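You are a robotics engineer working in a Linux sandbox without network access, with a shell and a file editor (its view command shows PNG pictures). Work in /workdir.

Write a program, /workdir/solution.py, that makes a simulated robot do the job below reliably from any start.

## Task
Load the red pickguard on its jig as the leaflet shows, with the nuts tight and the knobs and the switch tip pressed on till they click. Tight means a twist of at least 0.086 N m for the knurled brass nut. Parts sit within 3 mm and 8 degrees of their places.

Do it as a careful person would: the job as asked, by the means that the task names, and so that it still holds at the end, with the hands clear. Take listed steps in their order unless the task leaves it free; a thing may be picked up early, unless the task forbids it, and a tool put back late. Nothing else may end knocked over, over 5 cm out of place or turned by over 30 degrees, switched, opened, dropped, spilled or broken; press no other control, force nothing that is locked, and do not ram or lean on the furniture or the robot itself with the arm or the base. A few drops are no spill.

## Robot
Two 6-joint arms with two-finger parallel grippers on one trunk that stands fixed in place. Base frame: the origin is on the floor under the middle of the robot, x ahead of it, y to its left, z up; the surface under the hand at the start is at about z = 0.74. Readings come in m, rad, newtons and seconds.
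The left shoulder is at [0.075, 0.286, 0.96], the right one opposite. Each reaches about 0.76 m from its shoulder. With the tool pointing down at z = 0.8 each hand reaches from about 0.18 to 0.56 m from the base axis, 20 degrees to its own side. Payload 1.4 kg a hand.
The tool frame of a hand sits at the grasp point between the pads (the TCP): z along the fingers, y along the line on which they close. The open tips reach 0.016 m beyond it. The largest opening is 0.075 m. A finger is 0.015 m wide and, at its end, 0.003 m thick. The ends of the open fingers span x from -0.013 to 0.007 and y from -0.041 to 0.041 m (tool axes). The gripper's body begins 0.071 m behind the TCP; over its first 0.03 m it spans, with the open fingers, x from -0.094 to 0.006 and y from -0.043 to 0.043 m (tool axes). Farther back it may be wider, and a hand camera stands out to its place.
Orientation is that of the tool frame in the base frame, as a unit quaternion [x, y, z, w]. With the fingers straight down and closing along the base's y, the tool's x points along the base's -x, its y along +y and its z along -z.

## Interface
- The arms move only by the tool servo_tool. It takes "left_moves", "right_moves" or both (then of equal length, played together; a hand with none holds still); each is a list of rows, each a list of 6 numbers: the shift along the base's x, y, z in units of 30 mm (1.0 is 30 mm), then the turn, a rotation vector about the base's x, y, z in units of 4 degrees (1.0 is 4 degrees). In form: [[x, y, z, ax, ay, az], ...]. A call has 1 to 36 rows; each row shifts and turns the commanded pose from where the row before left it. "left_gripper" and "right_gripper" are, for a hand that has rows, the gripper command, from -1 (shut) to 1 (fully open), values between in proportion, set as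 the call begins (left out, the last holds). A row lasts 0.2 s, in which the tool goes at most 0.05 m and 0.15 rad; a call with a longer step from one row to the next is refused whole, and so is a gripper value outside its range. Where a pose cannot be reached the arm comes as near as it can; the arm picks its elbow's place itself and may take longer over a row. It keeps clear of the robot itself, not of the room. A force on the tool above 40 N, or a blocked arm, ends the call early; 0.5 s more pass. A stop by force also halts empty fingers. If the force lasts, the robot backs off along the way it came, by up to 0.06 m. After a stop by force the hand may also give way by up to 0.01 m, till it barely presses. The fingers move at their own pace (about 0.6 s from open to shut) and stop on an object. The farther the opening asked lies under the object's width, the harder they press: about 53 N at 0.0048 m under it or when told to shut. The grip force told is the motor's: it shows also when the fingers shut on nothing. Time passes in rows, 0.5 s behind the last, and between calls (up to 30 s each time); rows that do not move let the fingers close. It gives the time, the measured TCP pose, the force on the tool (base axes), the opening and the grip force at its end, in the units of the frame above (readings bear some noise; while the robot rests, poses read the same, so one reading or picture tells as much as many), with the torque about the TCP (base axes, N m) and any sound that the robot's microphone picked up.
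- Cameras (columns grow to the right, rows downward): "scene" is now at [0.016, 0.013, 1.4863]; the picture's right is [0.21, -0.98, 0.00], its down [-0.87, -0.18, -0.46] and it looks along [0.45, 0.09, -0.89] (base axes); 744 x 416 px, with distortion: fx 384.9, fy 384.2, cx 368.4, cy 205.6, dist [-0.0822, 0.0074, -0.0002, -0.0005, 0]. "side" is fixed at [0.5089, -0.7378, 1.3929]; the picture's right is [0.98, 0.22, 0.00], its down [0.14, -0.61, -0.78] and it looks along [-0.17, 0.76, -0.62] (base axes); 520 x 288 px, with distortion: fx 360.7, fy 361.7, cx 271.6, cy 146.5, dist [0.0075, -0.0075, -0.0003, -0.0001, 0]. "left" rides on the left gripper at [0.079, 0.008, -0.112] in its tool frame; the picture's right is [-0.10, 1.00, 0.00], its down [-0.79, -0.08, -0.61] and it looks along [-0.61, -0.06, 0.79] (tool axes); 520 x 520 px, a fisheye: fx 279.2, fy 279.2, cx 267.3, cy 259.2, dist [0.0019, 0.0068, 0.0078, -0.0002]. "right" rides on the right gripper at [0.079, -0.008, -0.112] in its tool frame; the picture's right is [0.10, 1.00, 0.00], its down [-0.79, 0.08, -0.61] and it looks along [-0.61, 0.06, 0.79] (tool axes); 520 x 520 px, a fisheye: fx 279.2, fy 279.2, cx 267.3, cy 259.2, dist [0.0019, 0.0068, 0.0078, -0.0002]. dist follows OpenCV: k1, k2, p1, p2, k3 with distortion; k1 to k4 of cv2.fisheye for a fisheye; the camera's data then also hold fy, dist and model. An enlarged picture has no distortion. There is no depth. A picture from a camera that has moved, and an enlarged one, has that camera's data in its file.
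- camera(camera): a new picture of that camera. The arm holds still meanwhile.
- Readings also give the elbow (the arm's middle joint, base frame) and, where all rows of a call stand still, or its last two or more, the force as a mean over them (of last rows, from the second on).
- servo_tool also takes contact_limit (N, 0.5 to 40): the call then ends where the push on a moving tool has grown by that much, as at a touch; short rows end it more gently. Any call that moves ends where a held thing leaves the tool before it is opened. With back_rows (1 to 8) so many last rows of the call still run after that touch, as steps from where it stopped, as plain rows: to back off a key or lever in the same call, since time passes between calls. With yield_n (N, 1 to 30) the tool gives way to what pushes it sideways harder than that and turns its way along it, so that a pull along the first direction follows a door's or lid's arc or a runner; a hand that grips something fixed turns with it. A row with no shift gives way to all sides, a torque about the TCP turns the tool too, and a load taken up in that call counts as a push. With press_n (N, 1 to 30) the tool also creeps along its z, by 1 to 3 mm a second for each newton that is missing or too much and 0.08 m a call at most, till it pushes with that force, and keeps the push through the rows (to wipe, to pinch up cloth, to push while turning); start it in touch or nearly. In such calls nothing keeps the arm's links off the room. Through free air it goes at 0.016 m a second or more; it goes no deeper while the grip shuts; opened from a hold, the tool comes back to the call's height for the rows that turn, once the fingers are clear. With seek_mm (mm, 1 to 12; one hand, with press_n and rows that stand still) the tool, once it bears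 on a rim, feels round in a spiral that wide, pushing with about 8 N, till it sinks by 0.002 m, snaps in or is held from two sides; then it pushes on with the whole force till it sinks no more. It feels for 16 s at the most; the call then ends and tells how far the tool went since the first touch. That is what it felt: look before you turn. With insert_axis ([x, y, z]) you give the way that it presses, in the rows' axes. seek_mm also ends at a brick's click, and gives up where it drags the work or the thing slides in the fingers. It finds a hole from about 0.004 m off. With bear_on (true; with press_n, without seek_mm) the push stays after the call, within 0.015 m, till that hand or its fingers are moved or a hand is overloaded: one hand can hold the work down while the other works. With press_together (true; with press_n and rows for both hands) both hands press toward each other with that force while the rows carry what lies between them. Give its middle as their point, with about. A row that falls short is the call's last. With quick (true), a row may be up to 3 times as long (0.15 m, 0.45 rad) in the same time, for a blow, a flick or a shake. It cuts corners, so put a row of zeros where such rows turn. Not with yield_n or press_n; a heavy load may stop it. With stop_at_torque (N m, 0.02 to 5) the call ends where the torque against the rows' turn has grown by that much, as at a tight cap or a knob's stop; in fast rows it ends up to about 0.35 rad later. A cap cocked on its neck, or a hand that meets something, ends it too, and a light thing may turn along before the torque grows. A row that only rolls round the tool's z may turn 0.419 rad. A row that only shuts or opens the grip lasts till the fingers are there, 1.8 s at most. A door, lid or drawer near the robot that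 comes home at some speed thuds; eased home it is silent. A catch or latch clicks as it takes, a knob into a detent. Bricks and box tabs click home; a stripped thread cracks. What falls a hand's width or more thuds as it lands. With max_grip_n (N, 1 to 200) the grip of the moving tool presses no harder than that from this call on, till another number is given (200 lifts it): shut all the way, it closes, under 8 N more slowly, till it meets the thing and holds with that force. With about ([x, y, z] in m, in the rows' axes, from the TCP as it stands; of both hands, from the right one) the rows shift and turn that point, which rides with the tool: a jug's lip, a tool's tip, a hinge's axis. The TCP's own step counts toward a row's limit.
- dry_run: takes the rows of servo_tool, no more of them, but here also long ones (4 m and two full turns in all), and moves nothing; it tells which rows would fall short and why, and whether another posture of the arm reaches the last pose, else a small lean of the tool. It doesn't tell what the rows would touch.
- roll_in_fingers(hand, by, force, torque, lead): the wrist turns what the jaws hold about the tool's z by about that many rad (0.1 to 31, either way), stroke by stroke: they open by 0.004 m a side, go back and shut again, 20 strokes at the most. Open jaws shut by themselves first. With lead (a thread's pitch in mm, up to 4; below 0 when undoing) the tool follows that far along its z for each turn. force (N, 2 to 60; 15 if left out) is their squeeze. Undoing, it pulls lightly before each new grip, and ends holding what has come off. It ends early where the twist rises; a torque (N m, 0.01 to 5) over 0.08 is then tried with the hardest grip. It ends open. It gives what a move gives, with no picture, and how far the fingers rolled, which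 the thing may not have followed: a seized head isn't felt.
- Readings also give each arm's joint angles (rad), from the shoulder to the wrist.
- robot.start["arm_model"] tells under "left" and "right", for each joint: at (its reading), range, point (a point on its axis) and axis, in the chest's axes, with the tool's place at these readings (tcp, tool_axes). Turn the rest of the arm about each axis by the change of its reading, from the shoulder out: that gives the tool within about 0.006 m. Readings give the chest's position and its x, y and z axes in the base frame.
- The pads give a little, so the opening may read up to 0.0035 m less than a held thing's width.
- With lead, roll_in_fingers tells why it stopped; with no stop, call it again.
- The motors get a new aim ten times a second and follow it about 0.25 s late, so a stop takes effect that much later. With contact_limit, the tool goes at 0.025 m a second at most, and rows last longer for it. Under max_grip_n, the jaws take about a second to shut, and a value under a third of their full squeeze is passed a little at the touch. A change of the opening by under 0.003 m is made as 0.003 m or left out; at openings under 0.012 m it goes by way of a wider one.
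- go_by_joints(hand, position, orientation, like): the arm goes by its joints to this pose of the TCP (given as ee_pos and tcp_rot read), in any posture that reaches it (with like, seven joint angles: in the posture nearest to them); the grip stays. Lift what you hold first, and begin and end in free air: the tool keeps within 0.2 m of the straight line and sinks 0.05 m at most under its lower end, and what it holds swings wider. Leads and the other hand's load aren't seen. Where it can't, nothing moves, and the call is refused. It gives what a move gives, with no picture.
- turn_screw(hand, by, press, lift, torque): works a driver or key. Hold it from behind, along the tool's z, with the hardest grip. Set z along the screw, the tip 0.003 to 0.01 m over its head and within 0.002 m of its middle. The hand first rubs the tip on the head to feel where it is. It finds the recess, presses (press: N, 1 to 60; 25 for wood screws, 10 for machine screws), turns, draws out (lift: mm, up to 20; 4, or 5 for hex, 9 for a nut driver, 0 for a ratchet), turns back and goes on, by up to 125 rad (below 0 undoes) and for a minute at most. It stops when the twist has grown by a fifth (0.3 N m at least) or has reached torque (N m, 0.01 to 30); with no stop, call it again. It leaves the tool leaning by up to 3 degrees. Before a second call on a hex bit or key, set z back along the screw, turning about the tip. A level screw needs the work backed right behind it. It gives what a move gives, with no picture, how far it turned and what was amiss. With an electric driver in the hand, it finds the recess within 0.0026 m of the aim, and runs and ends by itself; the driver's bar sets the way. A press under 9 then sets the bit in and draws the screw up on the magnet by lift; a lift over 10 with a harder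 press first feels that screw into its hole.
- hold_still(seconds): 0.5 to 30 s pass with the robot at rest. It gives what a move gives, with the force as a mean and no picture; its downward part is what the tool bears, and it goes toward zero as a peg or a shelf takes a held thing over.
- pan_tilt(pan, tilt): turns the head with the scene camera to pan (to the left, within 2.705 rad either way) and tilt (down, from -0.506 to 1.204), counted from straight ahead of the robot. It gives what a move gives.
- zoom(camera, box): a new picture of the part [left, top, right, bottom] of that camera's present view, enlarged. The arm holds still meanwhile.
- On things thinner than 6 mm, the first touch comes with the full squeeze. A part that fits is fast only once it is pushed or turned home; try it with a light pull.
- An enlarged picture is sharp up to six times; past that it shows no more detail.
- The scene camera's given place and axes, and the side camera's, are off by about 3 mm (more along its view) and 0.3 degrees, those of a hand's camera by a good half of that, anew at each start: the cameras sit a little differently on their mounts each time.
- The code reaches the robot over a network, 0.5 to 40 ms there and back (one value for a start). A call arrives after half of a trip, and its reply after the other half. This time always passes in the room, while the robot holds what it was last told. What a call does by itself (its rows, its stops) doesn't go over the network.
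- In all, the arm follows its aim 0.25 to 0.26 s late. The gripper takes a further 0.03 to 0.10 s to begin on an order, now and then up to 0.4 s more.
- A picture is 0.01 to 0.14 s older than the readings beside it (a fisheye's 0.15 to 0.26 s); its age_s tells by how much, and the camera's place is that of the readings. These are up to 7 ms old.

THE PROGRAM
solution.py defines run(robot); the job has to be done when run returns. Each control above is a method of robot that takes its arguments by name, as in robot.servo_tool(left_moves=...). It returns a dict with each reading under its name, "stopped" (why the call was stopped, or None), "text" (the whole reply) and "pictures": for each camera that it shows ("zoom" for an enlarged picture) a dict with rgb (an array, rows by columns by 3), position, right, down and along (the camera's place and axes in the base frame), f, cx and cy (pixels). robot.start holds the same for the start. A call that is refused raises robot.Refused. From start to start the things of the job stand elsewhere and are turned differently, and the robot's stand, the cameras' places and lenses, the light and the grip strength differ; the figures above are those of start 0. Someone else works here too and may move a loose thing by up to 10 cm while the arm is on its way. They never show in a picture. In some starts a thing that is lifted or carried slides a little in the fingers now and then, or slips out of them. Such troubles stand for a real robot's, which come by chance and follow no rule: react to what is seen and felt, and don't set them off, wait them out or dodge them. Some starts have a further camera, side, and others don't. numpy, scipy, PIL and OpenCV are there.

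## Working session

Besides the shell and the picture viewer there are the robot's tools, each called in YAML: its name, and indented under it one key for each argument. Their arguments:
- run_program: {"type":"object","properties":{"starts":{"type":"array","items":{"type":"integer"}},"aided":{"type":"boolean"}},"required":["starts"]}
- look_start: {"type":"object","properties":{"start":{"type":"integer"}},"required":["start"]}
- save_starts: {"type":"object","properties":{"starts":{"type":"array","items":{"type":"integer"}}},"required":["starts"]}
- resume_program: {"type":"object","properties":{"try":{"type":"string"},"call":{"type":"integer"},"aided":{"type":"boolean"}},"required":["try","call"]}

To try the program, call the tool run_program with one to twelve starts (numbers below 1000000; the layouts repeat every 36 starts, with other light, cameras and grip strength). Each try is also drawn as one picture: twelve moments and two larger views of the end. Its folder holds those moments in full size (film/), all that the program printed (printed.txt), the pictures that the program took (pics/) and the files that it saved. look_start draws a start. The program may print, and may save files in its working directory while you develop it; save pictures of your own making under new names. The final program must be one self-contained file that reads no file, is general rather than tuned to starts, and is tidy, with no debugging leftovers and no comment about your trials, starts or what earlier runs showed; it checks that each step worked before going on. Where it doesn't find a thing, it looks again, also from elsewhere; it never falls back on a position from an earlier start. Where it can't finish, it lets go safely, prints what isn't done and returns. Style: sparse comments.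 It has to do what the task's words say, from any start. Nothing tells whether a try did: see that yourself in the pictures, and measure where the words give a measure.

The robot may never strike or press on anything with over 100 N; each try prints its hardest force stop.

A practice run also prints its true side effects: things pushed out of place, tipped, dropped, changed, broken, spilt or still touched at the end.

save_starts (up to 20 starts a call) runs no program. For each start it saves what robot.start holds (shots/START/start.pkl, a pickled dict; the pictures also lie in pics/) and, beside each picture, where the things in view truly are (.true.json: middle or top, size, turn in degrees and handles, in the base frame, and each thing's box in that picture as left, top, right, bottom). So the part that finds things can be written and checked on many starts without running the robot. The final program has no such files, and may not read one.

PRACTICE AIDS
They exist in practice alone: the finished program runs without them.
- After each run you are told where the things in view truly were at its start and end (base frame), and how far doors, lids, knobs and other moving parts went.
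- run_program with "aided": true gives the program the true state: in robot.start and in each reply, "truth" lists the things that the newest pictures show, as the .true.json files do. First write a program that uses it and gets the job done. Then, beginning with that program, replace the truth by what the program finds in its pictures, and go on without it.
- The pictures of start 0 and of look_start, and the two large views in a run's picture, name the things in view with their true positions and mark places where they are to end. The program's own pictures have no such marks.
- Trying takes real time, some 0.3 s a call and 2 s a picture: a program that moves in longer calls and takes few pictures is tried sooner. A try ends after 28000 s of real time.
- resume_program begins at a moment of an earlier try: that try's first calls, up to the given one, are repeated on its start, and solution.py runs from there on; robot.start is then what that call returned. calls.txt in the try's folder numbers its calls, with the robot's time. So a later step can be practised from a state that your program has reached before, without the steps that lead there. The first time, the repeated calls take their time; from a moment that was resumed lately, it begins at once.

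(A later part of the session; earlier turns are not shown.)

```bash
cd /workdir/dev; cat p7_plan.py
```

```text
CELL = 0.001
MAP_LOW, MAP_SIZE = np.array([0.0, -0.75]), (1000, 1600)
SLAB_LOW, SLAB_HIGH = np.array([-0.3, -0.435, 0.798]), np.array([0.163, 0.435, 0.863])
HAND_FAR = np.linalg.norm(HAND[:, [0, 2]] - [2, 16], axis=1) * MM
LEANS = np.radians([-40, -30, -22, -12, 0, 12, 22, 32, 42, 50, 55, 59])
HOVER = 0.028


def map_cells(xy):
    return np.round((np.asarray(xy)[..., :2] - MAP_LOW) / CELL).astype(np.int32)


class Relief:
    """The heights of all that stands on the table, and copies of them that are widened by some mm."""

    def __init__(self, ground, things):
        self.heights = ground.copy()
        for thing in things:
            for solid in thing.shape.solids:
                corners = apply(thing.pose, solid.corners)
                cells = map_cells(corners)
                low = np.clip(cells.min(0), 0, MAP_SIZE)
                patch = self.heights[low[0]:cells[:, 0].max() + 1, low[1]:cells[:, 1].max() + 1]
                if patch.size:
                    mask = cv2.fillConvexPoly(np.zeros(patch.shape, np.uint8), cv2.convexHull((cells - low)[:, ::-1].astype(np.int32)), 1)
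                    patch[mask > 0] = np.maximum(patch[mask > 0], corners[:, 2].max())
        self.widened = {}

    def height(self, pts, spread):
        if spread not in self.widened:
            self.widened[spread] = cv2.dilate(self.heights, cv2.getStructuringElement(cv2.MORPH_ELLIPSE, (2 * spread + 1,) * 2))
        cells = np.clip(map_cells(pts), 0, np.array(MAP_SIZE) - 1)
        return self.widened[spread][cells[..., 0], cells[..., 1]]

    def room(self, tools, opening, spread=2):
        """How far each of these hands could sink before it comes too near to anything."""
        pts = hand_in(tools, opening)
        near = HAND_FAR < 0.045
        gaps = [pts[:, part, 2] - self.height(pts[:, part], s) - 0.05 * np.maximum(HAND_FAR[part] - 0.012, 0)
                for part, s in ((near, spread), (~near, spread + 6))]
        return np.minimum(gaps[0].min(1), gaps[1].min(1))


def hand_in(tools, opening):
    pts = np.einsum("nij,pj->npi", tools[:, :3, :3], HAND[:, :3] * MM) + tools[:, None, :3, 3]
    return pts + (np.reshape(opening, (-1, 1)) * HAND[:, 3])[..., None] * tools[:, None, :3, 1]


def body_gap(arm, tools, opening):
    """Distance from the robot's own platform, shoulder and upper arm, by the worse of the true pose and the read one."""
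    def from_line(pts, a, b):
        along = np.clip(((pts - a) * (b - a)).sum(-1) / ((b - a) ** 2).sum(-1), 0, 1)
        return np.linalg.norm(pts - a - along[..., None] * (b - a), axis=-1)

    def gaps_of(poses, q, openings):
        pts, root = hand_in(poses, openings), ARM_ROOT[arm.side]
        outside = np.maximum(SLAB_LOW - pts, pts - SLAB_HIGH)
        slab = np.linalg.norm(np.maximum(outside, 0), axis=-1) + np.minimum(outside.max(-1), 0)
        ahead = np.c_[np.cos(q[:, 0]), np.sin(q[:, 0]), np.zeros(len(q))][:, None]
        shoulder, lean = root + 0.02 * ahead, q[:, 1, None, None]
        elbow = shoulder + UPPER * (np.sin(lean) * ahead + np.cos(lean) * [0, 0, 1])
        limbs = np.minimum(from_line(pts, root - [0, 0, 0.1], root - [0, 0, 0.04]) - 0.052, from_line(pts, shoulder, elbow) - 0.046)
        return np.minimum(slab, limbs).min(1)

    opening, gaps = np.broadcast_to(opening, len(tools)), np.full(len(tools), 0.1)
    q, near = np.nan_to_num(arm.rough_joints(tools)), np.flatnonzero(tools[:, 0, 3] < 0.38)
    gaps[near] = gaps_of(tools[near], q[near], opening[near])
    near = np.flatnonzero((gaps > 0) & (gaps < 0.035))
    if len(near):
        gaps[near] = np.minimum(gaps[near], gaps_of(np.array([fk(arm.side, row) for row in q[near]]), q[near], opening[near]))
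    return gaps


TUCKED = ([0.35, 1.55, 1.0], [0.0, 1.55, 1.4])
PARKED = {"left": np.array([1.9, 0.2, 1.55, 1.39, 0, 0]), "right": np.array([-1.9, 0.2, 1.55, 1.39, 0, 0])}


def finger_pose(point, direction, lean):
    """The tool's pose with its lowest corner at point's height and the fingertips' middle over point."""
    R = rot_y(-lean) @ DOWN
    side = np.c_[FINGER_SIDE[:, 0], np.zeros(len(FINGER_SIDE)), FINGER_SIDE[:, 1]] @ R.T
    rim = np.vstack([np.linspace(side[i - 1], side[i], 60) for i in range(3)])
    tip = rim[rim[:, 2] < rim[:, 2].min() + 3.5]
    turn = rot_z(direction - PI / 2)
    return pose(point - turn @ [(tip[:, 0].min() + tip[:, 0].max()) / 2, 0, tip[:, 2].min()] * MM, turn @ R)


Grasps = namedtuple("Grasps", "poses widths costs")


def grasps_of(kind, awkward):
    """Tool poses in the axes of a part."""
    # The pickguard's horn needs a hand that leans, so that the pads lie on its straight edges.
    rows, (best, weight) = [], (0.42, 4.0) if kind is GUARD else (-0.05, 1.4 if kind is NUT else 0.8)
    for grip in kind.grips:
        for direction, place, lean in product(np.radians(grip.directions), grip.places, LEANS):
            cost = grip.cost + 0.01 * norm(np.subtract(place, grip.places[0])) + weight * (lean - best) ** 2
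            far_out = not -0.53 < lean < 0.88
            if awkward or (grip.cost < 1 and not far_out):
                # Leaning back, the heels of the pads would catch a pot's body.
                heel = 7 * max(-np.sin(lean), 0) * (kind is POT)
                rows.append((finger_pose(np.r_[place, grip.tips + heel] * MM, direction, lean), grip.width * MM, cost + 0.7 * far_out))
    return Grasps(*map(np.array, zip(*rows)))


def gape(width):
    return np.minimum(width + np.minimum(0.005 + width / 2, 0.014), FULL_OPENING)


def stretch(q):
    """How near the elbow is to straight, where small moves come out badly."""
    return np.maximum(1.0 - q[..., 2], 0) + 10 * np.maximum(0.66 - q[..., 2], 0)


def blind(tools, rise):
    """Whether the robot's platform hides the place of the fingertips from the camera of a hand this much higher."""
    tips, sights = tools[:, :3, :3] @ FINGERTIP + tools[:, :3, 3], tools[:, :3, :3] @ (CAMERA_PLACE - FINGERTIP) + [0, 0, rise]
    share = np.minimum((SLAB_HIGH[2] - tips[:, 2]) / np.maximum(sights[:, 2], 0.001), 1)
    return (np.abs(tips + share[:, None] * sights)[:, :2] < SLAB_HIGH[:2] + 0.012).all(1)


def ease(arm, tools, openings, relief, rise=HOVER, least_bend=0.62):
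    """The cost of bringing the hand down to each of these poses; infinite where it can't be done."""
    shape = tools.shape[:-2]
    tools, opening = tools.reshape(-1, 4, 4), np.broadcast_to(openings, shape).ravel()
    above = pose((0, 0, rise)) @ tools
    q = arm.rough_joints(tools)
    margin = np.minimum(joint_margin(q), joint_margin(arm.rough_joints(above)))
    cost = np.full(len(tools), np.inf)
    for chunk in np.array_split(np.flatnonzero((margin > 0.035) & (q[:, 2] > least_bend)), 1 + len(tools) // 4000):
        chunk = chunk[relief.room(tools[chunk], opening[chunk]) > -0.0005]
        gap = np.minimum(body_gap(arm, tools[chunk], opening[chunk]), body_gap(arm, above[chunk], opening[chunk])) - arm.wary
        tight = relief.room(tools[chunk], opening[chunk], 6) < -0.0005
        cost[chunk] = (np.where(gap > 0.005, 0, np.inf) + 40 * np.maximum(0.02 - gap, 0) + 0.6 * tight
                       + blind(tools[chunk], rise) + 5 * np.maximum(0.2 - margin[chunk], 0) + 2 * stretch(q[chunk]))
    return cost.reshape(shape)


Leg = namedtuple("Leg", "arm grasp width cost goal final")


def plan_legs(arms, grasps, start, goals, spots, relief, last=None, depth=3):
    """The cheapest first carry on the way from start to one of the goals, by way of spots on the table.

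    last(arm, grasps) gives an extra cost for each goal and grasp of the final carry."""
    def costs(poses):
        return np.array([ease(arm, poses[:, None] @ grasps.poses, gape(grasps.widths), relief) for arm in arms])

    at_start = costs(start[None])[:, 0]
    if not np.isfinite(at_start).any():
        return None
    useful = np.isfinite(at_start).any(0) | (grasps.costs < 1.2)
    at_start, grasps = at_start[:, useful], Grasps(*(column[useful] for column in grasps))
    at_goal = costs(goals) + (np.array([last(arm, grasps) for arm in arms]) if last else 0)
    finish = at_goal.min(1) + grasps.costs + grasps.costs ** 2
    direct = at_start + finish
    a, g = np.unravel_index(direct.argmin(), direct.shape)
    best = (direct[a, g], Leg(arms[a], *(column[g] for column in grasps), goals[at_goal[a, :, g].argmin()], True))
    if best[0] > 1.0 and len(spots):
        at_spot = costs(spots) + 0.5 * grasps.costs
        remaining = (at_spot + finish[:, None]).min((0, 2))
        for _ in range(depth - 2):
            onward = (at_spot + remaining[:, None]).min(1)
            remaining = np.minimum(remaining, 1.2 + (at_spot + onward[:, None]).min((0, 2)))
        total = 1.2 + at_start[:, None] + at_spot + remaining[:, None]
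        a, s, g = np.unravel_index(total.argmin(), total.shape)
        if total[a, s, g] < best[0]:
            best = (total[a, s, g], Leg(arms[a], *(column[g] for column in grasps), spots[s], False))
    return best[1] if np.isfinite(best[0]) else None


def random_tools(n, most_lean):
    tools = np.tile(np.eye(4), (n, 1, 1))
    angles = np.random.default_rng(1).uniform([-PI, 0, -PI], [PI, most_lean, PI], (n, 3))
    tools[:, :3, :3] = Rotation.from_euler("ZYZ", angles).as_matrix() @ DOWN
    return tools


def slides(arms, thing, relief, edge):
    """The shifts that keep a part on the bench and clear of the rest, each with the cost of grasping it there."""
    T, grasps = thing.pose, grasps_of(thing.kind, False)
    outline, lengths = apply(T, thing.shape.edges[::3, :3]), np.arange(0, 0.09, 0.005)
    for way in raised(ring(1, 24), 0):
        crowd = (np.abs(relief.height(outline + lengths[:, None, None] * way, 3) - relief.height(T[:3, 3], 0)) > 0.002).mean(1)
        inside = T[0, 3] + lengths * way[0] > min(edge + 0.05, T[0, 3]) - 0.001
        free = np.cumprod(inside & (crowd <= np.minimum.accumulate(crowd) + 0.02)).sum()
        for length in lengths[4:free:3]:
            end = shifted(T, length * way)
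            tools = np.array([turned(end, a, end[:3, 3]) for a in (-0.3, 0, 0.3)])[:, None] @ grasps.poses
            grasping = np.min([ease(arm, tools, gape(grasps.widths), relief) + grasps.costs for arm in arms], (0, 2))
            far = min(norm((end[:3, 3] - ARM_ROOT[arm.side])[:2]) for arm in arms)
            yield np.minimum(grasping, 3).mean() + 8 * max(far - 0.56, 0) + 3 * length, length * way


def hooks(arm, thing, own, way):
    """Poses of the shut hand, sunk in behind a part; how deep each catches it, and how far off its middle."""
    tools, rng = random_tools(60000, 1.3), np.random.default_rng(3)
    corners, side = apply(thing.pose, thing.shape.corners), np.cross([0, 0, 1], way)
    aside = rng.uniform(-0.4, 0.4, len(tools)) * np.ptp(corners @ side)
    behind = rng.uniform(-0.6, 1, len(tools)) * (np.ptp(corners @ way) / 2 + 0.016)
    tools[:, :3, 3] = thing.centre() + np.outer(aside, side) - np.outer(behind, way) - tools[:, :3, :3] @ FINGERTIP
    keep = np.flatnonzero(joint_margin(arm.rough_joints(tools)) > 0)[:5000]
    tools, aside = tools[keep], aside[keep]
    tools[:, 2, 3] -= np.minimum(own.room(tools, 0, 1), own.room(pose(0.002 * way) @ tools, 0, 1)) - 0.0005
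    depth = -own.room(pose(0.012 * way) @ tools, 0, 1)
    return tools[depth > 0.001], depth[depth > 0.001], np.abs(aside[depth > 0.001])


def plan_slide(arms, thing, relief, edge):
    """The arm, the pose in which its shut fingers catch behind a part, how deep, and the shift that brings it within reach."""
    own, options = Relief(np.full_like(relief.heights, apply(thing.pose, thing.shape.corners)[:, 2].min()), [thing]), []
    for rank, (cost, shift) in enumerate(sorted(slides(arms, thing, relief, edge), key=lambda option: option[0])[:40]):
        if options and rank > 7:
            break
        for arm in arms:
            tools, depth, aside = hooks(arm, thing, own, unit(shift))
            along_way = np.array([pose(s * shift) for s in (0, 0.5, 1.1)])[:, None] @ tools
            costs = cost + ease(arm, along_way, 0.0, relief, least_bend=0).max(0) + 0.004 / depth + 50 * aside + tools[:, 2, 2]
            if np.isfinite(costs).any():
                options.append((costs.min(), arm, tools[costs.argmin()], depth[costs.argmin()], shift))
    if not options:
        raise Failed("the %s is out of reach" % thing.name)
    return min(options, key=lambda option: option[0])[1:]


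def longest_stroke(arms, axis, opening, relief, near, failures):
    """The arm, first pose and angle of the longest clockwise turn of the fingertips about a point."""
    angles, options, rng = np.arange(0, -4 * PI, -0.07), [], np.random.default_rng(failures)
    for lean in np.radians([0, 12, 22, 32, 42]):
        first = finger_pose(axis, 0.0, lean)
        tools = np.array([turned(first, a, axis) for a in angles])
        for arm in arms:
            q = arm.rough_joints(tools)
            free = np.isfinite(ease(arm, tools, opening, relief, 0.006)) & (joint_margin(q) > 0.07)
            for start, end in np.flatnonzero(np.diff(np.r_[0, free, 0])).reshape(-1, 2):
                merit = 0.4 * (arm is near) - 1.5 * lean + rng.uniform(0, 0.5 * failures) - angles[end - 1]
                options += [(merit + angles[i] - 10 * stretch(q[i]), arm, tools[i], angles[i] - angles[end - 1]) for i in range(start, end - 12)]
    if not options:
        raise Failed("no hand can turn the nut")
    return max(options, key=lambda option: option[0])[1:]


def route(arm, goal, relief, opening, load=None):
    """Joint values from where the arm is to goal, over whatever stands between; load is points in the tool's axes."""
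    def lifted(q, rise, pulls=(0.0, 0.3, -0.5, 0.8)):
        T = arm.tool(q)
        inward, least = unit(np.r_[ARM_ROOT[arm.side][:2] - T[:2, 3], 0]), min(gap(q, q), 0.012) - 0.001
        for aside in [inward * pull for pull in pulls] + [[0.6, 0, 0], [1.2, 0, 0]]:
            raised_q = arm.rough_joints(shifted(T, rise * np.add(aside, [0, 0, 1]))) - arm.rough_joints(T) + q
            if joint_margin(raised_q) > 0.02 and gap(q, raised_q) > least:
                return raised_q
        return q

    def passed(a, b):
        return np.array([arm.tool(a + (b - a) * s) for s in np.linspace(0, 1, int(np.abs(b - a).max() / 0.025) + 2)])

    def gap(a, b):
        return body_gap(arm, passed(a, b), opening).min()

    def spare(a, b):
        tools = passed(a, b)
        near_end = np.linalg.norm(tools[:, None, :2, 3] - ends, axis=-1).min(1) < 0.012
        room = 2 * body_gap(arm, tools, opening).min()
        for part, spread in ((tools[near_end], 1), (tools[~near_end], 8)):
            room = min(room, relief.room(part, opening, spread).min(initial=1))
            if load is not None:
                pts = np.einsum("nij,pj->npi", part[:, :3, :3], load) + part[:, None, :3, 3]
                room = min(room, (pts[..., 2] - relief.height(pts, spread)).min(initial=1))
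        return room

    def ways():
        for rise in (0, 0.012, 0.025, 0.045, 0.07, 0.1, 0.14):
            yield [lifted(arm.q, rise), lifted(goal, rise)]
        lifts = ((0.025, (0, 0.3, -0.5)), (0.07, (0, 0.3, -0.5)), (0.14, (0, 0.3, -0.5)), (0.05, (1.5, 0)), (0.1, (1, 0)))
        for (rise, pulls), tuck in product(lifts, TUCKED):
            a, b = lifted(arm.q, rise, pulls), lifted(goal, rise, pulls)
            first, last = (np.r_[q[0], tuck, q[4:]] for q in (a, b))
            yield from ([a, b], [a, (first + last) / 2, b], [a, first, last, b])

    ends, best = np.array([arm.tool()[:2, 3], arm.tool(goal)[:2, 3]]), (-np.inf, None)
    given = min(spare(arm.q, arm.q), spare(goal, goal))
    for way in ways():
        room = min(spare(a, b) for a, b in zip(way, way[1:]))
        if room > best[0] + 0.001 and min(spare(arm.q, way[0]), spare(way[-1], goal)) > min(given, 0.004) - 0.002:
            best = (room, way)
        if best[0] > 0.012:
            break
    if best[0] < 0:
        raise Failed("there is no clear way for the %s arm" % arm.side)
    stops = [arm.q] + best[1] + [goal]
    return [q for a, b in zip(stops, stops[1:]) if np.abs(b - a).max() > 1e-4
            for q in eased(a, b, arm.side, float(np.clip(gap(a, b), 0.007, 0.035)))] or [goal]
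```

```bash
cd /workdir/dev; cat p9_job.py
```

```text
class Job(Bench):
    """The handling of the parts."""

    def free_spots(self, kind, relief, turns, count=16):
        pts = np.mgrid[self.low[0] + 0.035:self.high[0] - 0.15:0.01, self.low[1] + 0.075:self.high[1] - 0.07:0.01].reshape(2, -1).T
        cells = map_cells(pts)
        room = cv2.distanceTransform((relief.heights < TABLE + 0.002).astype(np.uint8), cv2.DIST_L2, 5)[cells[:, 0], cells[:, 1]] * CELL
        room = np.minimum(room, 0.06) * (pts[:, 0] > SLAB_HIGH[0] + 0.05) - np.linalg.norm(kind.shape.corners[:, :2], axis=1).max()
        spots = []
        while room.max() > 0.005 and len(spots) < count:
            spots.append(pts[room.argmax()])
            room[np.linalg.norm(pts - spots[-1], axis=1) < 0.07] = 0
        return np.array([flat_pose(x, y, TABLE, a) for x, y in spots for a in turns]).reshape(-1, 4, 4)

    def plan(self, thing, step, seat, *without):
        """The next carry that brings a part nearer to its seat; one that lies is first stood up."""
        if thing.is_propped():
            return self.fetch(thing, *without)
        kind, relief = thing.kind, self.relief(thing, self.beneath(seat), *without)
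        span = 2 * PI if kind.upright else kind.period or 0.1
        spots = self.free_spots(kind, relief, np.arange(0, span, max(span, PI) / 12))
        if kind.upright:
            tilts, lowered = np.radians([0, 8, 15, 24]), 0.0015
            leaning = [pose((0, 0, -(kind.upright.shape.corners @ R[2]).min() - lowered), R)
                       for R in (rot(tilt * unit(rotvec(kind.rest[:3, :3]))) for tilt in tilts)]
            places = self.free_spots(kind.upright, relief, np.arange(0, 2 * PI, PI / 9), 9)
            goals = (places[:, None] @ leaning).reshape(-1, 4, 4) @ inv(kind.rest)
        else:
            lowered = -max(0.0, 1 - step.seat - min(grip.tips for grip in kind.grips)) * MM
            goals = np.array([seat @ pose((0, 0, -lowered), rot_z(a)) for a in np.arange(0, 2 * PI - 0.01, kind.period or PI / 12)])

        def last(arm, grasps):
            if kind is NUT:
                return 0.4 * np.maximum(1.2 - np.nan_to_num(arm.rough_joints(goals[:, None] @ grasps.poses)[..., 5]), 0)
            return np.tile(4 * tilts ** 2, len(places))[:, None] if kind.upright else np.zeros((1, 1))

        for awkward in (False, True):
            if leg := plan_legs(self.arms, self.grasps(kind, awkward), thing.pose, goals, spots, relief, last):
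                return leg._replace(goal=above(leg.goal, lowered * leg.final))

    def grasps(self, kind, awkward):
        """After a failure the costs are stirred, so that another grasp gets its turn."""
        grasps = grasps_of(kind, awkward)
        stir = np.random.default_rng(self.failures).uniform(0, 0.25 * self.failures, len(grasps.costs))
        return grasps._replace(costs=grasps.costs + stir - stir.min())

    def plan_direct(self, thing, goals, *without):
        return plan_legs(self.arms, self.grasps(thing.kind, True), thing.pose, goals, [], self.relief(thing, *without))

    def fetch(self, thing, *without):
        """A carry to any free spot."""
        spots = self.free_spots(thing.kind, self.relief(), np.arange(0, 2 * PI, PI / 6), 8)
        leg = len(spots) and self.plan_direct(thing, spots, *without)
        return leg._replace(final=False) if leg else None

    def grasp(self, leg, thing):
        """Tells whether the fingers took hold of the part; not if it lies otherwise than was planned for."""
        arm, planned = leg.arm, thing.pose
        arm.drift = np.eye(4)
        self.travel(arm, above(thing.pose @ leg.grasp, HOVER), gape(leg.width))
        self.see_loose(arm, thing)
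        if (np.abs(difference(planned, thing.pose)) > [0.008] * 3 + [0.2] * 3).any():
            return False
        T = thing.pose @ leg.grasp
        clear = apply(thing.pose, thing.shape.corners)[:, 2].max() - hand_in(T[None], 0)[0, :, 2].min() + 0.004
        for attempt, within in enumerate((0.002, 0.0025, 0.004)):
            arm.move(above(T, clear))
            arm.settle(above(T, clear), within=0.0015)
            if attempt or leg.width > 0.025:
                self.see_loose(arm, thing, 0.005)
                T = thing.pose @ leg.grasp
                arm.settle(above(T, clear), within=0.0007)
            arm.move(T, 0.005)
            arm.settle(T)
            if norm((arm.tool() - T)[:3, 3]) < within:
                break
        else:
            raise Failed("the fingers don't get round the %s" % thing.name)
        arm.shut()
        if not min(leg.width - 0.004, 0.008 if leg.cost >= 2 else 1) < arm.width < leg.width + 0.003:
            raise Failed("the fingers did not close on the %s" % thing.name)
        hold = inv(arm.tool()) @ thing.pose
        self.load, self.hold = thing, shifted(hold, [0, inv(leg.grasp)[1, 3] - hold[1, 3], 0])
        return True

    def pick(self, leg, thing):
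        arm = leg.arm
        if self.grasp(leg, thing):
            arm.move(above(arm.tool(), HOVER), still=2)
            view = arm.picture(apply(arm.tool() @ self.hold, thing.shape.centre), thing.shape.radius + 0.008)
            self.see_held(view, True)
            if thing.kind is POT:
                self.hold = inv(view.tool) @ by_its_board(view, thing, [], 0.4)
        return self.load is thing

    def let_go(self, arm):
        if self.load:
            self.load.pose = arm.tool() @ self.hold
        wide = min(arm.width + 0.011, FULL_OPENING)
        arm.relax()
        arm.grip(wide)
        self.load = None
        if arm.width < wide - 0.003:
            arm.grip(arm.width - 0.001)
            arm.move(above(arm.tool(), 0.005))
            arm.grip(wide)
        arm.move(above(arm.tool(), HOVER), 0.008, still=2)

    def set_down(self, arm, goal):
        thing = self.load
        self.travel(arm, above(goal, HOVER) @ inv(self.hold))
        arm.move(above(goal, 0.003) @ inv(self.hold), 0.008)
        arm.follow(arm.line(above(goal, -0.002) @ inv(self.hold), 0.003))
        self.let_go(arm)
        thing.pose = flat_pose(*thing.pose[:2, 3], goal[2, 3] if thing.kind is GUARD else TABLE, yaw_of(thing.pose))

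    def put_aside(self, arm):
        """Takes the held part up and puts it on a free spot; the pickguard goes back on its stand."""
        self.lift_to(arm, min((arm.tool() @ self.hold)[2, 3] + HOVER, JIG_TOP + 0.05))
        if self.load.kind is GUARD:
            return self.set_down(arm, self.fixtures["stand"].pose)
        relief, lowest = self.relief(), hand_in(inv(self.hold)[None], gape(arm.width))[0, :, 2].min()
        spots = pose((0, 0, max(0.001 - lowest, 0))) @ self.free_spots(self.load.kind, relief, np.arange(0, 2 * PI, PI / 12))
        costs = ease(arm, spots @ inv(self.hold), gape(arm.width), relief) if len(spots) else [np.inf]
        if not np.isfinite(min(costs)):
            raise Failed("there is no room to put the %s down" % self.load.name)
        self.set_down(arm, spots[np.argmin(costs)])

    def stand_up(self, arm, goal):
        thing, kind, self.hold = self.load, self.load.kind, self.hold @ self.load.kind.rest
        thing.become(kind.upright, thing.pose @ kind.rest)
        self.set_down(arm, goal @ kind.rest)
        self.inspect(thing)

    def carry_over(self, leg):
        thing = self.load
        self.set_down(leg.arm, leg.goal)
        if leg.cost >= 1:
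            self.inspect(thing, 0.025)

    def slide(self, thing):
        """Draws a part over the bench with the shut fingers behind it; where they catch it only slightly, they bear down."""
        arm, T, depth, shift = plan_slide(self.arms, thing, self.relief(thing), self.low[0])
        planned, force, arm.drift = thing.centre(), 3.0 * (depth < 0.006), np.eye(4)
        self.travel(arm, above(T, HOVER), 0.0)
        self.see_loose(arm, thing)
        T = shifted(T, thing.centre() - planned)
        arm.move(above(T, 0.003), 0.008)
        arm.bear([arm.joints(T)] * 3, np.linspace(0, force, 3), FINGERTIP)
        for stage in np.linspace(0, 1.1, 3 * int(norm(shift) / 0.015) + 4)[1:].reshape(-1, 3):
            if arm.lost or (apply(arm.tool(), FINGERTIP) - apply(T, FINGERTIP))[2] < -0.007:
                break
            arm.bear([arm.joints(shifted(T, s * shift)) for s in stage], force, FINGERTIP)
        thing.pose = shifted(thing.pose, 0.8 * (arm.tool() - T)[:3, 3] * [1, 1, 0])
        arm.move(above(arm.tool(), HOVER), 0.008)
        self.inspect(thing, 0.03)

    def make_way(self, thing, step, seat):
        """Moves another part that is in the way of this one, or else slides this one to where it can be grasped."""
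        def gap(other):
            return min(norm(other.centre() - point) for point in (thing.centre(), seat[:3, 3]))

        for other in sorted((other for other in self.loose if other is not thing and other.kind is not GUARD), key=gap)[:4]:
            if self.plan(thing, step, seat, other) and (leg := self.fetch(other)):
                return self.pick(leg, other) and self.carry_over(leg)
        if thing.kind is GUARD:
            raise Failed("the pickguard is out of reach")
        self.slide(thing)

    def descend(self, arm, level, force):
        """Straight down till the part's base is at this level, with a push."""
        T = arm.tool()
        depth = (T @ self.hold)[2, 3] - level
        path = [arm.joints(above(T, -d)) for d in np.linspace(0, depth, int(abs(depth) / 0.003) + 3)[1:]]
        if not arm.bear(path, np.linspace(0, force, len(path)), self.hold[:3, 3], 2):
            raise Failed("the %s arm was stopped" % arm.side)

    def beneath(self, seat):
        """The part that one with this seat goes onto."""
        near = [thing for thing in self.mounted[1:] if thing.kind is not GUARD and norm(thing.pose[:2, 3] - seat[:2, 3]) < 0.005]
        return near[0] if near else None

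    def gauge(self, arm, goal, radius, lowered):
        """Rests the held part on the rim of its place; that it then lies at this height tells how far it is from the camera.

        Gives how much lower it hangs than was thought at first, which so far was put at lowered."""
        thing, drift, width = self.load, arm.drift, RIMS[self.load.name]
        aside = unit(arm.tool()[:3, 1] * [1, 1, 0]) * width
        rim = shifted(goal, -aside if aside @ goal[:3, 0] > 0 else aside)
        arm.move(above(rim, 0.004) @ inv(self.hold))
        arm.settle(above(rim, 0.004), self.hold, 0.2 * width, 0.0)
        if arm.touch(rim, self.hold):
            view = self.sight(arm, goal[:3, 3], radius)
            ray, total = (thing.pose - view.T)[:3, 3], lowered + (thing.pose - goal)[2, 3]
            total *= -0.7 * width < total < 0.005
            self.hold, lowered = inv(view.tool) @ shifted(thing.pose, (lowered - total) * ray / ray[2]), total
        arm.drift = drift
        self.lift_to(arm, goal[2, 3] + 0.004)
        return lowered

    def lift_to(self, arm, level):
        arm.move(above(arm.tool(), max(level - (arm.tool() @ self.hold)[2, 3], 0.002)), 0.006)

    def insert(self, arm, step):
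        """Brings the held part into its pocket or onto the part beneath."""
        thing, depth, target = self.load, (step.entry - step.seat) * MM, self.beneath(self.load.seat)
        relative = inv(target.seat) @ thing.seat if target else None
        reach, radius = thing.shape.radius if thing.kind.period else 0.0, thing.shape.radius + 0.035
        goal, sunk, lowered = above(thing.seat, depth), 0.0, 0.0
        self.travel(arm, above(goal, 0.02) @ inv(self.hold))
        if thing.kind is TIP:
            arm.move(shifted(above(goal, 0.014), -0.012 * unit(arm.tool()[:3, 0] * [1, 1, 0])) @ inv(self.hold), still=2)
            self.find_lever(self.sight(arm, goal[:3, 3], radius), target)
        arm.move(above(goal, 0.009) @ inv(self.hold), still=2)
        self.sight(arm, goal[:3, 3], radius, target, True)
        for attempt, offset in enumerate(OFFSETS):
            gauging = thing.name in RIMS and attempt % 2 == 0
            if attempt:
                self.lift_to(arm, goal[2, 3] + 0.004)
            if gauging:
                lowered = self.gauge(arm, goal, radius, lowered)
            if attempt or gauging or thing.pose[2, 2] < np.cos(0.04):
                arm.move(above(goal, 0.005) @ inv(self.hold))
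            arm.settle(goal, self.hold, 0.0008, reach, 0.003)
            view = self.sight(arm, goal[:3, 3], radius, target)
            thing.seat = target.pose @ relative if target else thing.seat
            goal = above(thing.seat, depth)
            # A part that rested on the rim but seemed lower is that much nearer to the camera than it looks.
            ray = (goal - view.T)[:3, 3]
            aim = shifted(goal, rot_z(np.arctan2(ray[1], ray[0]))[:, :2] @ offset - attempt % 2 * np.clip(sunk, -0.002, 0.002) * ray / ray[2])
            arm.settle(aim, self.hold, 0.0004, reach, 0.002, 8)
            if arm.feel(aim, self.hold, reach, 0.002) or thing.kind is TIP:
                self.sink(arm)
            drift = arm.drift
            self.sight(arm, goal[:3, 3], radius)
            if thing.kind is not NUT:
                arm.drift = drift
            sunk, centred = goal[2, 3] - thing.pose[2, 3], thing.kind is NUT or norm((goal - thing.pose)[:2, 3]) < 0.003
            enough = depth - 0.003 if not centred else 0.0035 if thing.kind is TIP else min(0.6 * depth, depth - 0.0035)
            if enough < sunk < depth + 0.004 or self.clicked():
                return
        raise Failed("the %s does not go into its place" % thing.name)

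    def sink(self, arm):
        """Takes a part that has found its way on down. The tip needs a push; a pot is turned to and fro till its lugs go in."""
        kind, level, point = self.load.kind, self.load.seat[2, 3], self.hold[:3, 3]
        if kind is TIP:
            return self.push(arm, (4, 8, 12))
        self.descend(arm, *((level + 0.002, 0.0) if kind is NUT else (level - 0.001, 1.5)))
        T = above(arm.tool(), -0.002)
        for angle in (0.04, 0.08, -0.04, -0.08, -0.12, -0.16, 0.12, 0.16):
            if kind is POT and (arm.tool() @ self.hold)[2, 3] > level + 0.003:
                arm.bear(arm.line(turned(T, angle, apply(T, point))), 2.0, point, 1)

    def clicked(self):
        return any(word in arm.heard for arm in self.arms for word in ("snap", "click"))

    def push(self, arm, forces):
        for force in forces:
            if not self.clicked():
                self.descend(arm, (arm.tool() @ self.hold)[2, 3] - 0.002, force)

    def press(self, arm):
        """Pushes the held part on, harder and harder, till it clicks."""
        self.push(arm, (5, 9, 13, 17, 21, 25 + 2 * self.failures))
        self.let_go(arm)
        if not self.clicked():
            raise Failed("the %s does not click" % self.started.name)

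    def start_nut(self, arm):
        """Sets the held nut on its thread and gives it its first turn."""
        nut, seat = self.load, self.load.seat
        arm.feel(above(seat, -0.002), self.hold, 0.0, 0.002, 6)
        P, angles = arm.tool() @ self.hold, -0.07 * np.arange(1, 50)
        T = flat_pose(*seat[:2, 3], P[2, 3], yaw_of(P)) @ inv(self.hold)
        tools = np.array([turned(T, a, seat[:3, 3]) for a in angles])
        free = np.isfinite(ease(arm, tools, 0.029, self.relief(self.beneath(seat)), 0.006)) & (joint_margin(arm.rough_joints(tools)) > 0.07)
        arm.swing(T, np.r_[seat[:2, 3], P[2, 3]], angles[max(0, np.r_[free, False].argmin() - 1)], 4.0)
        self.let_go(arm)
        nut.pose = seat

    def tighten(self, nut):
        """Turns a nut that is on its thread stroke by stroke, the last ones in short parts, till the twist rises.

        Tells whether it did. A nut that lies on the pickguard and still turns freely is upside down."""
        axis = np.r_[nut.seat[:2, 3], JIG_TOP + GUARD_TOP + 0.002]
        arm, first, angle = longest_stroke(self.arms, axis, 0.029, self.relief(nut, self.beneath(nut.seat)), self.active, self.failures)
        self.travel(arm, above(first, HOVER), 0.027)
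        arm.move(above(first, 0.003))
        parts, earlier, misses = int(np.ceil(angle / 0.42)), [], 0
        for stroke in range(int(60 / angle) + 4):
            arm.resync()
            if stroke < 2 or stroke % 2 or misses:
                arm.settle(first, reach=0.0)
                view = self.sight(arm, axis, 0.04)
                fits = [fit_thing(view, nut, self.things(), [0.0004, 0.0004, 0.0015] + [0.01] * 3, (9, 5, 3), above(nut.seat, h))
                        for h in (0, -0.003, -0.0057)]
                nut.pose = max(fits, key=lambda fit: fit.support).pose
            arm.settle(first, within=0.0007, reach=0.0)
            arm.relax()
            arm.grip(0)
            misses = 0 if 0.011 < arm.width < 0.017 else misses + 1
            if misses > 2:
                raise Failed("the fingers did not close on the nut")
            if misses:
                first = above(first, -0.001)
                arm.grip(0.027)
                arm.move(above(first, 0.01))
                arm.settle(above(first, 0.01), reach=0.0)
                arm.move(above(first, 0.002))
                continue
            T, twists = above(first, (arm.tool() - first)[2, 3]), np.full(parts, 0.1)
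            if (stroke + 1) * angle < 22 and nut.pose[2, 3] > JIG_TOP + GUARD_TOP + 0.002:
                arm.swing(T, axis, -angle, 4.0)
            else:
                usual = np.median(earlier, 0) if len(earlier) > 1 else twists.copy()
                for i in range(parts):
                    if not arm.swing(turned(T, -i * angle / parts, axis), axis, -angle / parts, 4.0):
                        break
                    twists[i] = arm.twist
                    if arm.twist > usual[i] + TIGHT and arm.steady_twist() > usual[i] + TIGHT:
                        self.let_go(arm)
                        return True
                earlier.append(twists)
            arm.relax()
            arm.grip(0.027)
            back = wrap(yaw_of(first) - yaw_of(arm.tool()) - angle / 2) + angle / 2
            arm.swing(above(turned(first, -back, axis), 0.002), axis, back)
        arm.move(above(arm.tool(), HOVER), 0.008, still=2)
        self.started = None
        if nut.pose[2, 3] < JIG_TOP + GUARD_TOP + 0.002:
            nut.become(NUT_UPSIDE_DOWN, pose(nut.pose[:3, 3], rot_z(PI)))
        return False

    def lay_guard(self, arm):
        seat = self.load.seat
        point, inner = apply(seat, [-0.04, 0.02, 0.02]), pose((-0.03, -0.02, 0))
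        self.travel(arm, above(seat, 0.085) @ inv(self.hold))
        for height in (0.06, 0.045):
            if self.sight(arm, point, 0.2, wide=True).held.support < 0.35:
                raise Failed("it can't be made out how the pickguard lies in the fingers")
            arm.move(above(seat, height) @ inv(self.hold), still=2)
        self.sight(arm, point, 0.2)
        for height, within in ((0.034, 0.001), (0.027, 0.0006), (0.017, 0.0006), (0.012, 0.0004)):
            arm.move(above(seat, height) @ inv(self.hold), 0.004, still=2)
            self.sight(arm, point, 0.2)
            arm.settle(above(seat, height) @ inner, self.hold @ inner, within, 0.1)
            self.sight(arm, point, 0.2)
        arm.move(above(seat, -0.002) @ inv(self.hold), 0.002, still=2)
        self.sight(arm, point, 0.2)

    def check_seated(self):
        """Looks at the part that was just let go, and counts it as done if it sits in its place."""
        thing = self.started
        seat = thing.pose = thing.seat if thing.kind is not NUT else pose(np.r_[thing.seat[:2, 3], JIG_TOP + GUARD_TOP])
        view = self.sight(self.active, seat[:3, 3], thing.shape.radius + 0.035)
        fit = fit_thing(view, thing, self.things(), [0.001, 0.001, 0.002] + [0.03] * 3, (14, 9, 5, 3, 2.5))
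        miss = difference(seat, fit.pose)
        if fit.support < 0.3 or norm(miss[:3]) > 0.0025 or norm(miss[3:5]) > 0.08 or green_beside(view, thing):
            thing.pose = fit.pose
            raise Failed("the %s does not sit in its place" % thing.name)
        thing.pose = above(seat, miss[2] * (not thing.kind.period or thing.kind is GUARD))
        self.refit(view, thing)
        self.loose.remove(thing)
        self.mounted.append(thing)
        self.started = None

    def mount(self, arm, step, seat):
        thing, self.load.seat = self.load, seat
        for each in self.arms:
            each.heard = ""
        if step.kind is GUARD:
            self.lay_guard(arm)
        else:
            self.insert(arm, step)
        self.started = thing
        if step.kind is NUT:
            self.start_nut(arm)
            if not self.tighten(thing):
                return
        elif step.kind in (KNOB, TIP):
            self.press(arm)
        else:
            self.let_go(arm)
        self.check_seated()

    def resume(self, step):
        """Looks how a part stands that was left at its seat, and finishes it; else it is to be picked up again."""
        thing, seat = self.started, self.started.seat
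        arm = self.go_over(seat[:3, 3], 0.5 - 0.2 * ((self.failures - 1) % 3))
        if arm is None:
            raise Failed("the %s can't be looked at" % thing.name)
        view, tilt = self.sight(arm, seat[:3, 3], thing.shape.radius + 0.035), min(0.25, 0.006 / thing.shape.radius)
        starts = [above(seat, h * MM) for h in np.arange(-6 * (step.kind is NUT), step.entry - step.seat + 2, 3)]
        starts += [T @ pose(R=rot(turn)) for T in starts[1::max(1, len(starts) // 3)] for turn in raised(ring(tilt, 8), 0)]
        fit = max((fit_thing(view, thing, self.things(), [0.002, 0.002, 0.002, 0.1, 0.1, 0.05], WIDE, T) for T in starts),
                  key=lambda fit: fit.support - 0.2 * norm(fit.pose[2, :2]) - 25 * norm((fit.pose - seat)[:2, 3]))
        if fit.support < 0.37 or green_beside(view, Thing(thing.kind, fit.pose)):
            self.forget(thing)
        thing.pose, miss = fit.pose, difference(seat, fit.pose)
        on_post = norm(miss[:2]) < (0.004 if step.kind is NUT else 0.002) and miss[2] < 0.006
        if on_post and step.kind is NUT:
            if not self.tighten(thing):
                return
        elif on_post and step.kind in (KNOB, TIP):
            thing.pose = above(seat, miss[2])
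            leg = self.plan_direct(thing, thing.pose[None], self.beneath(seat))
            if not (leg and self.grasp(leg, thing)):
                raise Failed("the %s can't be pressed on" % thing.name)
            self.press(leg.arm)
        elif norm(miss[:3]) > 0.0025 or norm(miss[3:5]) > 0.08:
            self.started = None
            return
        self.check_seated()

    def do(self, step):
        seat = self.jig.pose @ flat_pose(step.spot[0] * MM, step.spot[1] * MM, step.seat * MM, np.radians(step.spot[2]))
        done, handled = len(self.mounted), self.started
        if self.started:
            self.resume(step)
        for _ in range(14):
            if len(self.mounted) > done:
                return
            parts = sorted((thing for thing in self.loose if thing.name == step.kind.name),
                           key=lambda thing: (thing is not handled, thing.pose[0, 3]))
            if not parts:
                raise Failed("the %s is not to be found" % step.kind.name)
            plans = ((thing, self.plan(thing, step, seat)) for thing in parts)
            thing, leg = next((pair for pair in plans if pair[1]), (parts[0], None))
            if thing is not handled and thing.kind is not GUARD and (self.failures or thing.unsure):
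                self.inspect(thing)
            elif leg is None:
                self.make_way(thing, step, seat)
            elif self.pick(leg, thing):
                if not leg.final:
                    self.carry_over(leg)
                elif thing.kind.upright:
                    self.stand_up(leg.arm, leg.goal)
                else:
                    self.mount(leg.arm, step, leg.goal)
            handled = thing
        if len(self.mounted) == done:
            raise Failed("the %s can't be brought to the jig" % step.kind.name)

    def free_hand(self):
        """Puts down what the hand still holds, and takes the hand up."""
        arm, thing = self.active, self.load
        if arm is None:
            return
        slipped = arm.width < 0.004 or "left the tool" in str(arm.stop)
        arm.resync()
        if thing and slipped:
            self.load, thing.pose = None, arm.tool() @ self.hold
            if thing.seat is not None and norm((thing.pose - thing.seat)[:2, 3]) < 0.01:
                self.started = thing
            elif thing is not self.started:
                # It has left the fingers a little way back.
                way = np.array(self.way_back or [arm.q])
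                thing.pose = arm.tool(way[min(np.abs(way - arm.q).max(1).argmin() + 2, len(way) - 1)]) @ self.hold
                self.loose.remove(thing)
                self.gone.append(thing)
        if self.load and thing is not self.started:
            self.put_aside(arm)
        elif self.load or slipped or arm.opening < 0.001 or self.relief().room(arm.tool()[None], arm.width)[0] < 0.015:
            self.let_go(arm)

    def withdraw(self):
        for way_out in (self.free_hand, lambda: self.load and self.let_go(self.active), self.park):
            try:
                way_out()
            except Exception as failure:
                print("Trouble:", failure)

    def prepare(self):
        for arm in self.arms:
            arm.follow(eased(arm.q, PARKED[arm.side], arm.side))
        self.find_jig()
        self.survey()
        for arm in self.arms:
            self.calibrate(arm)
        self.look_round()

    def work(self):
        self.prepare()
        while len(self.mounted) <= len(STEPS):
            step = STEPS[len(self.mounted) - 1]
            try:
                if self.failures:
                    self.free_hand()
                    if not self.started:
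                        self.sought = step.kind.name
                        self.survey()
                        self.look_round(step.kind.name)
                self.do(step)
                self.failures = self.arms[0].wary = self.arms[1].wary = 0
            except (Failed, self.robot.Refused, ValueError) as failure:
                print("Trouble:", failure)
                self.failures += 1
                if self.failures > 6:
                    raise
        self.park()
```

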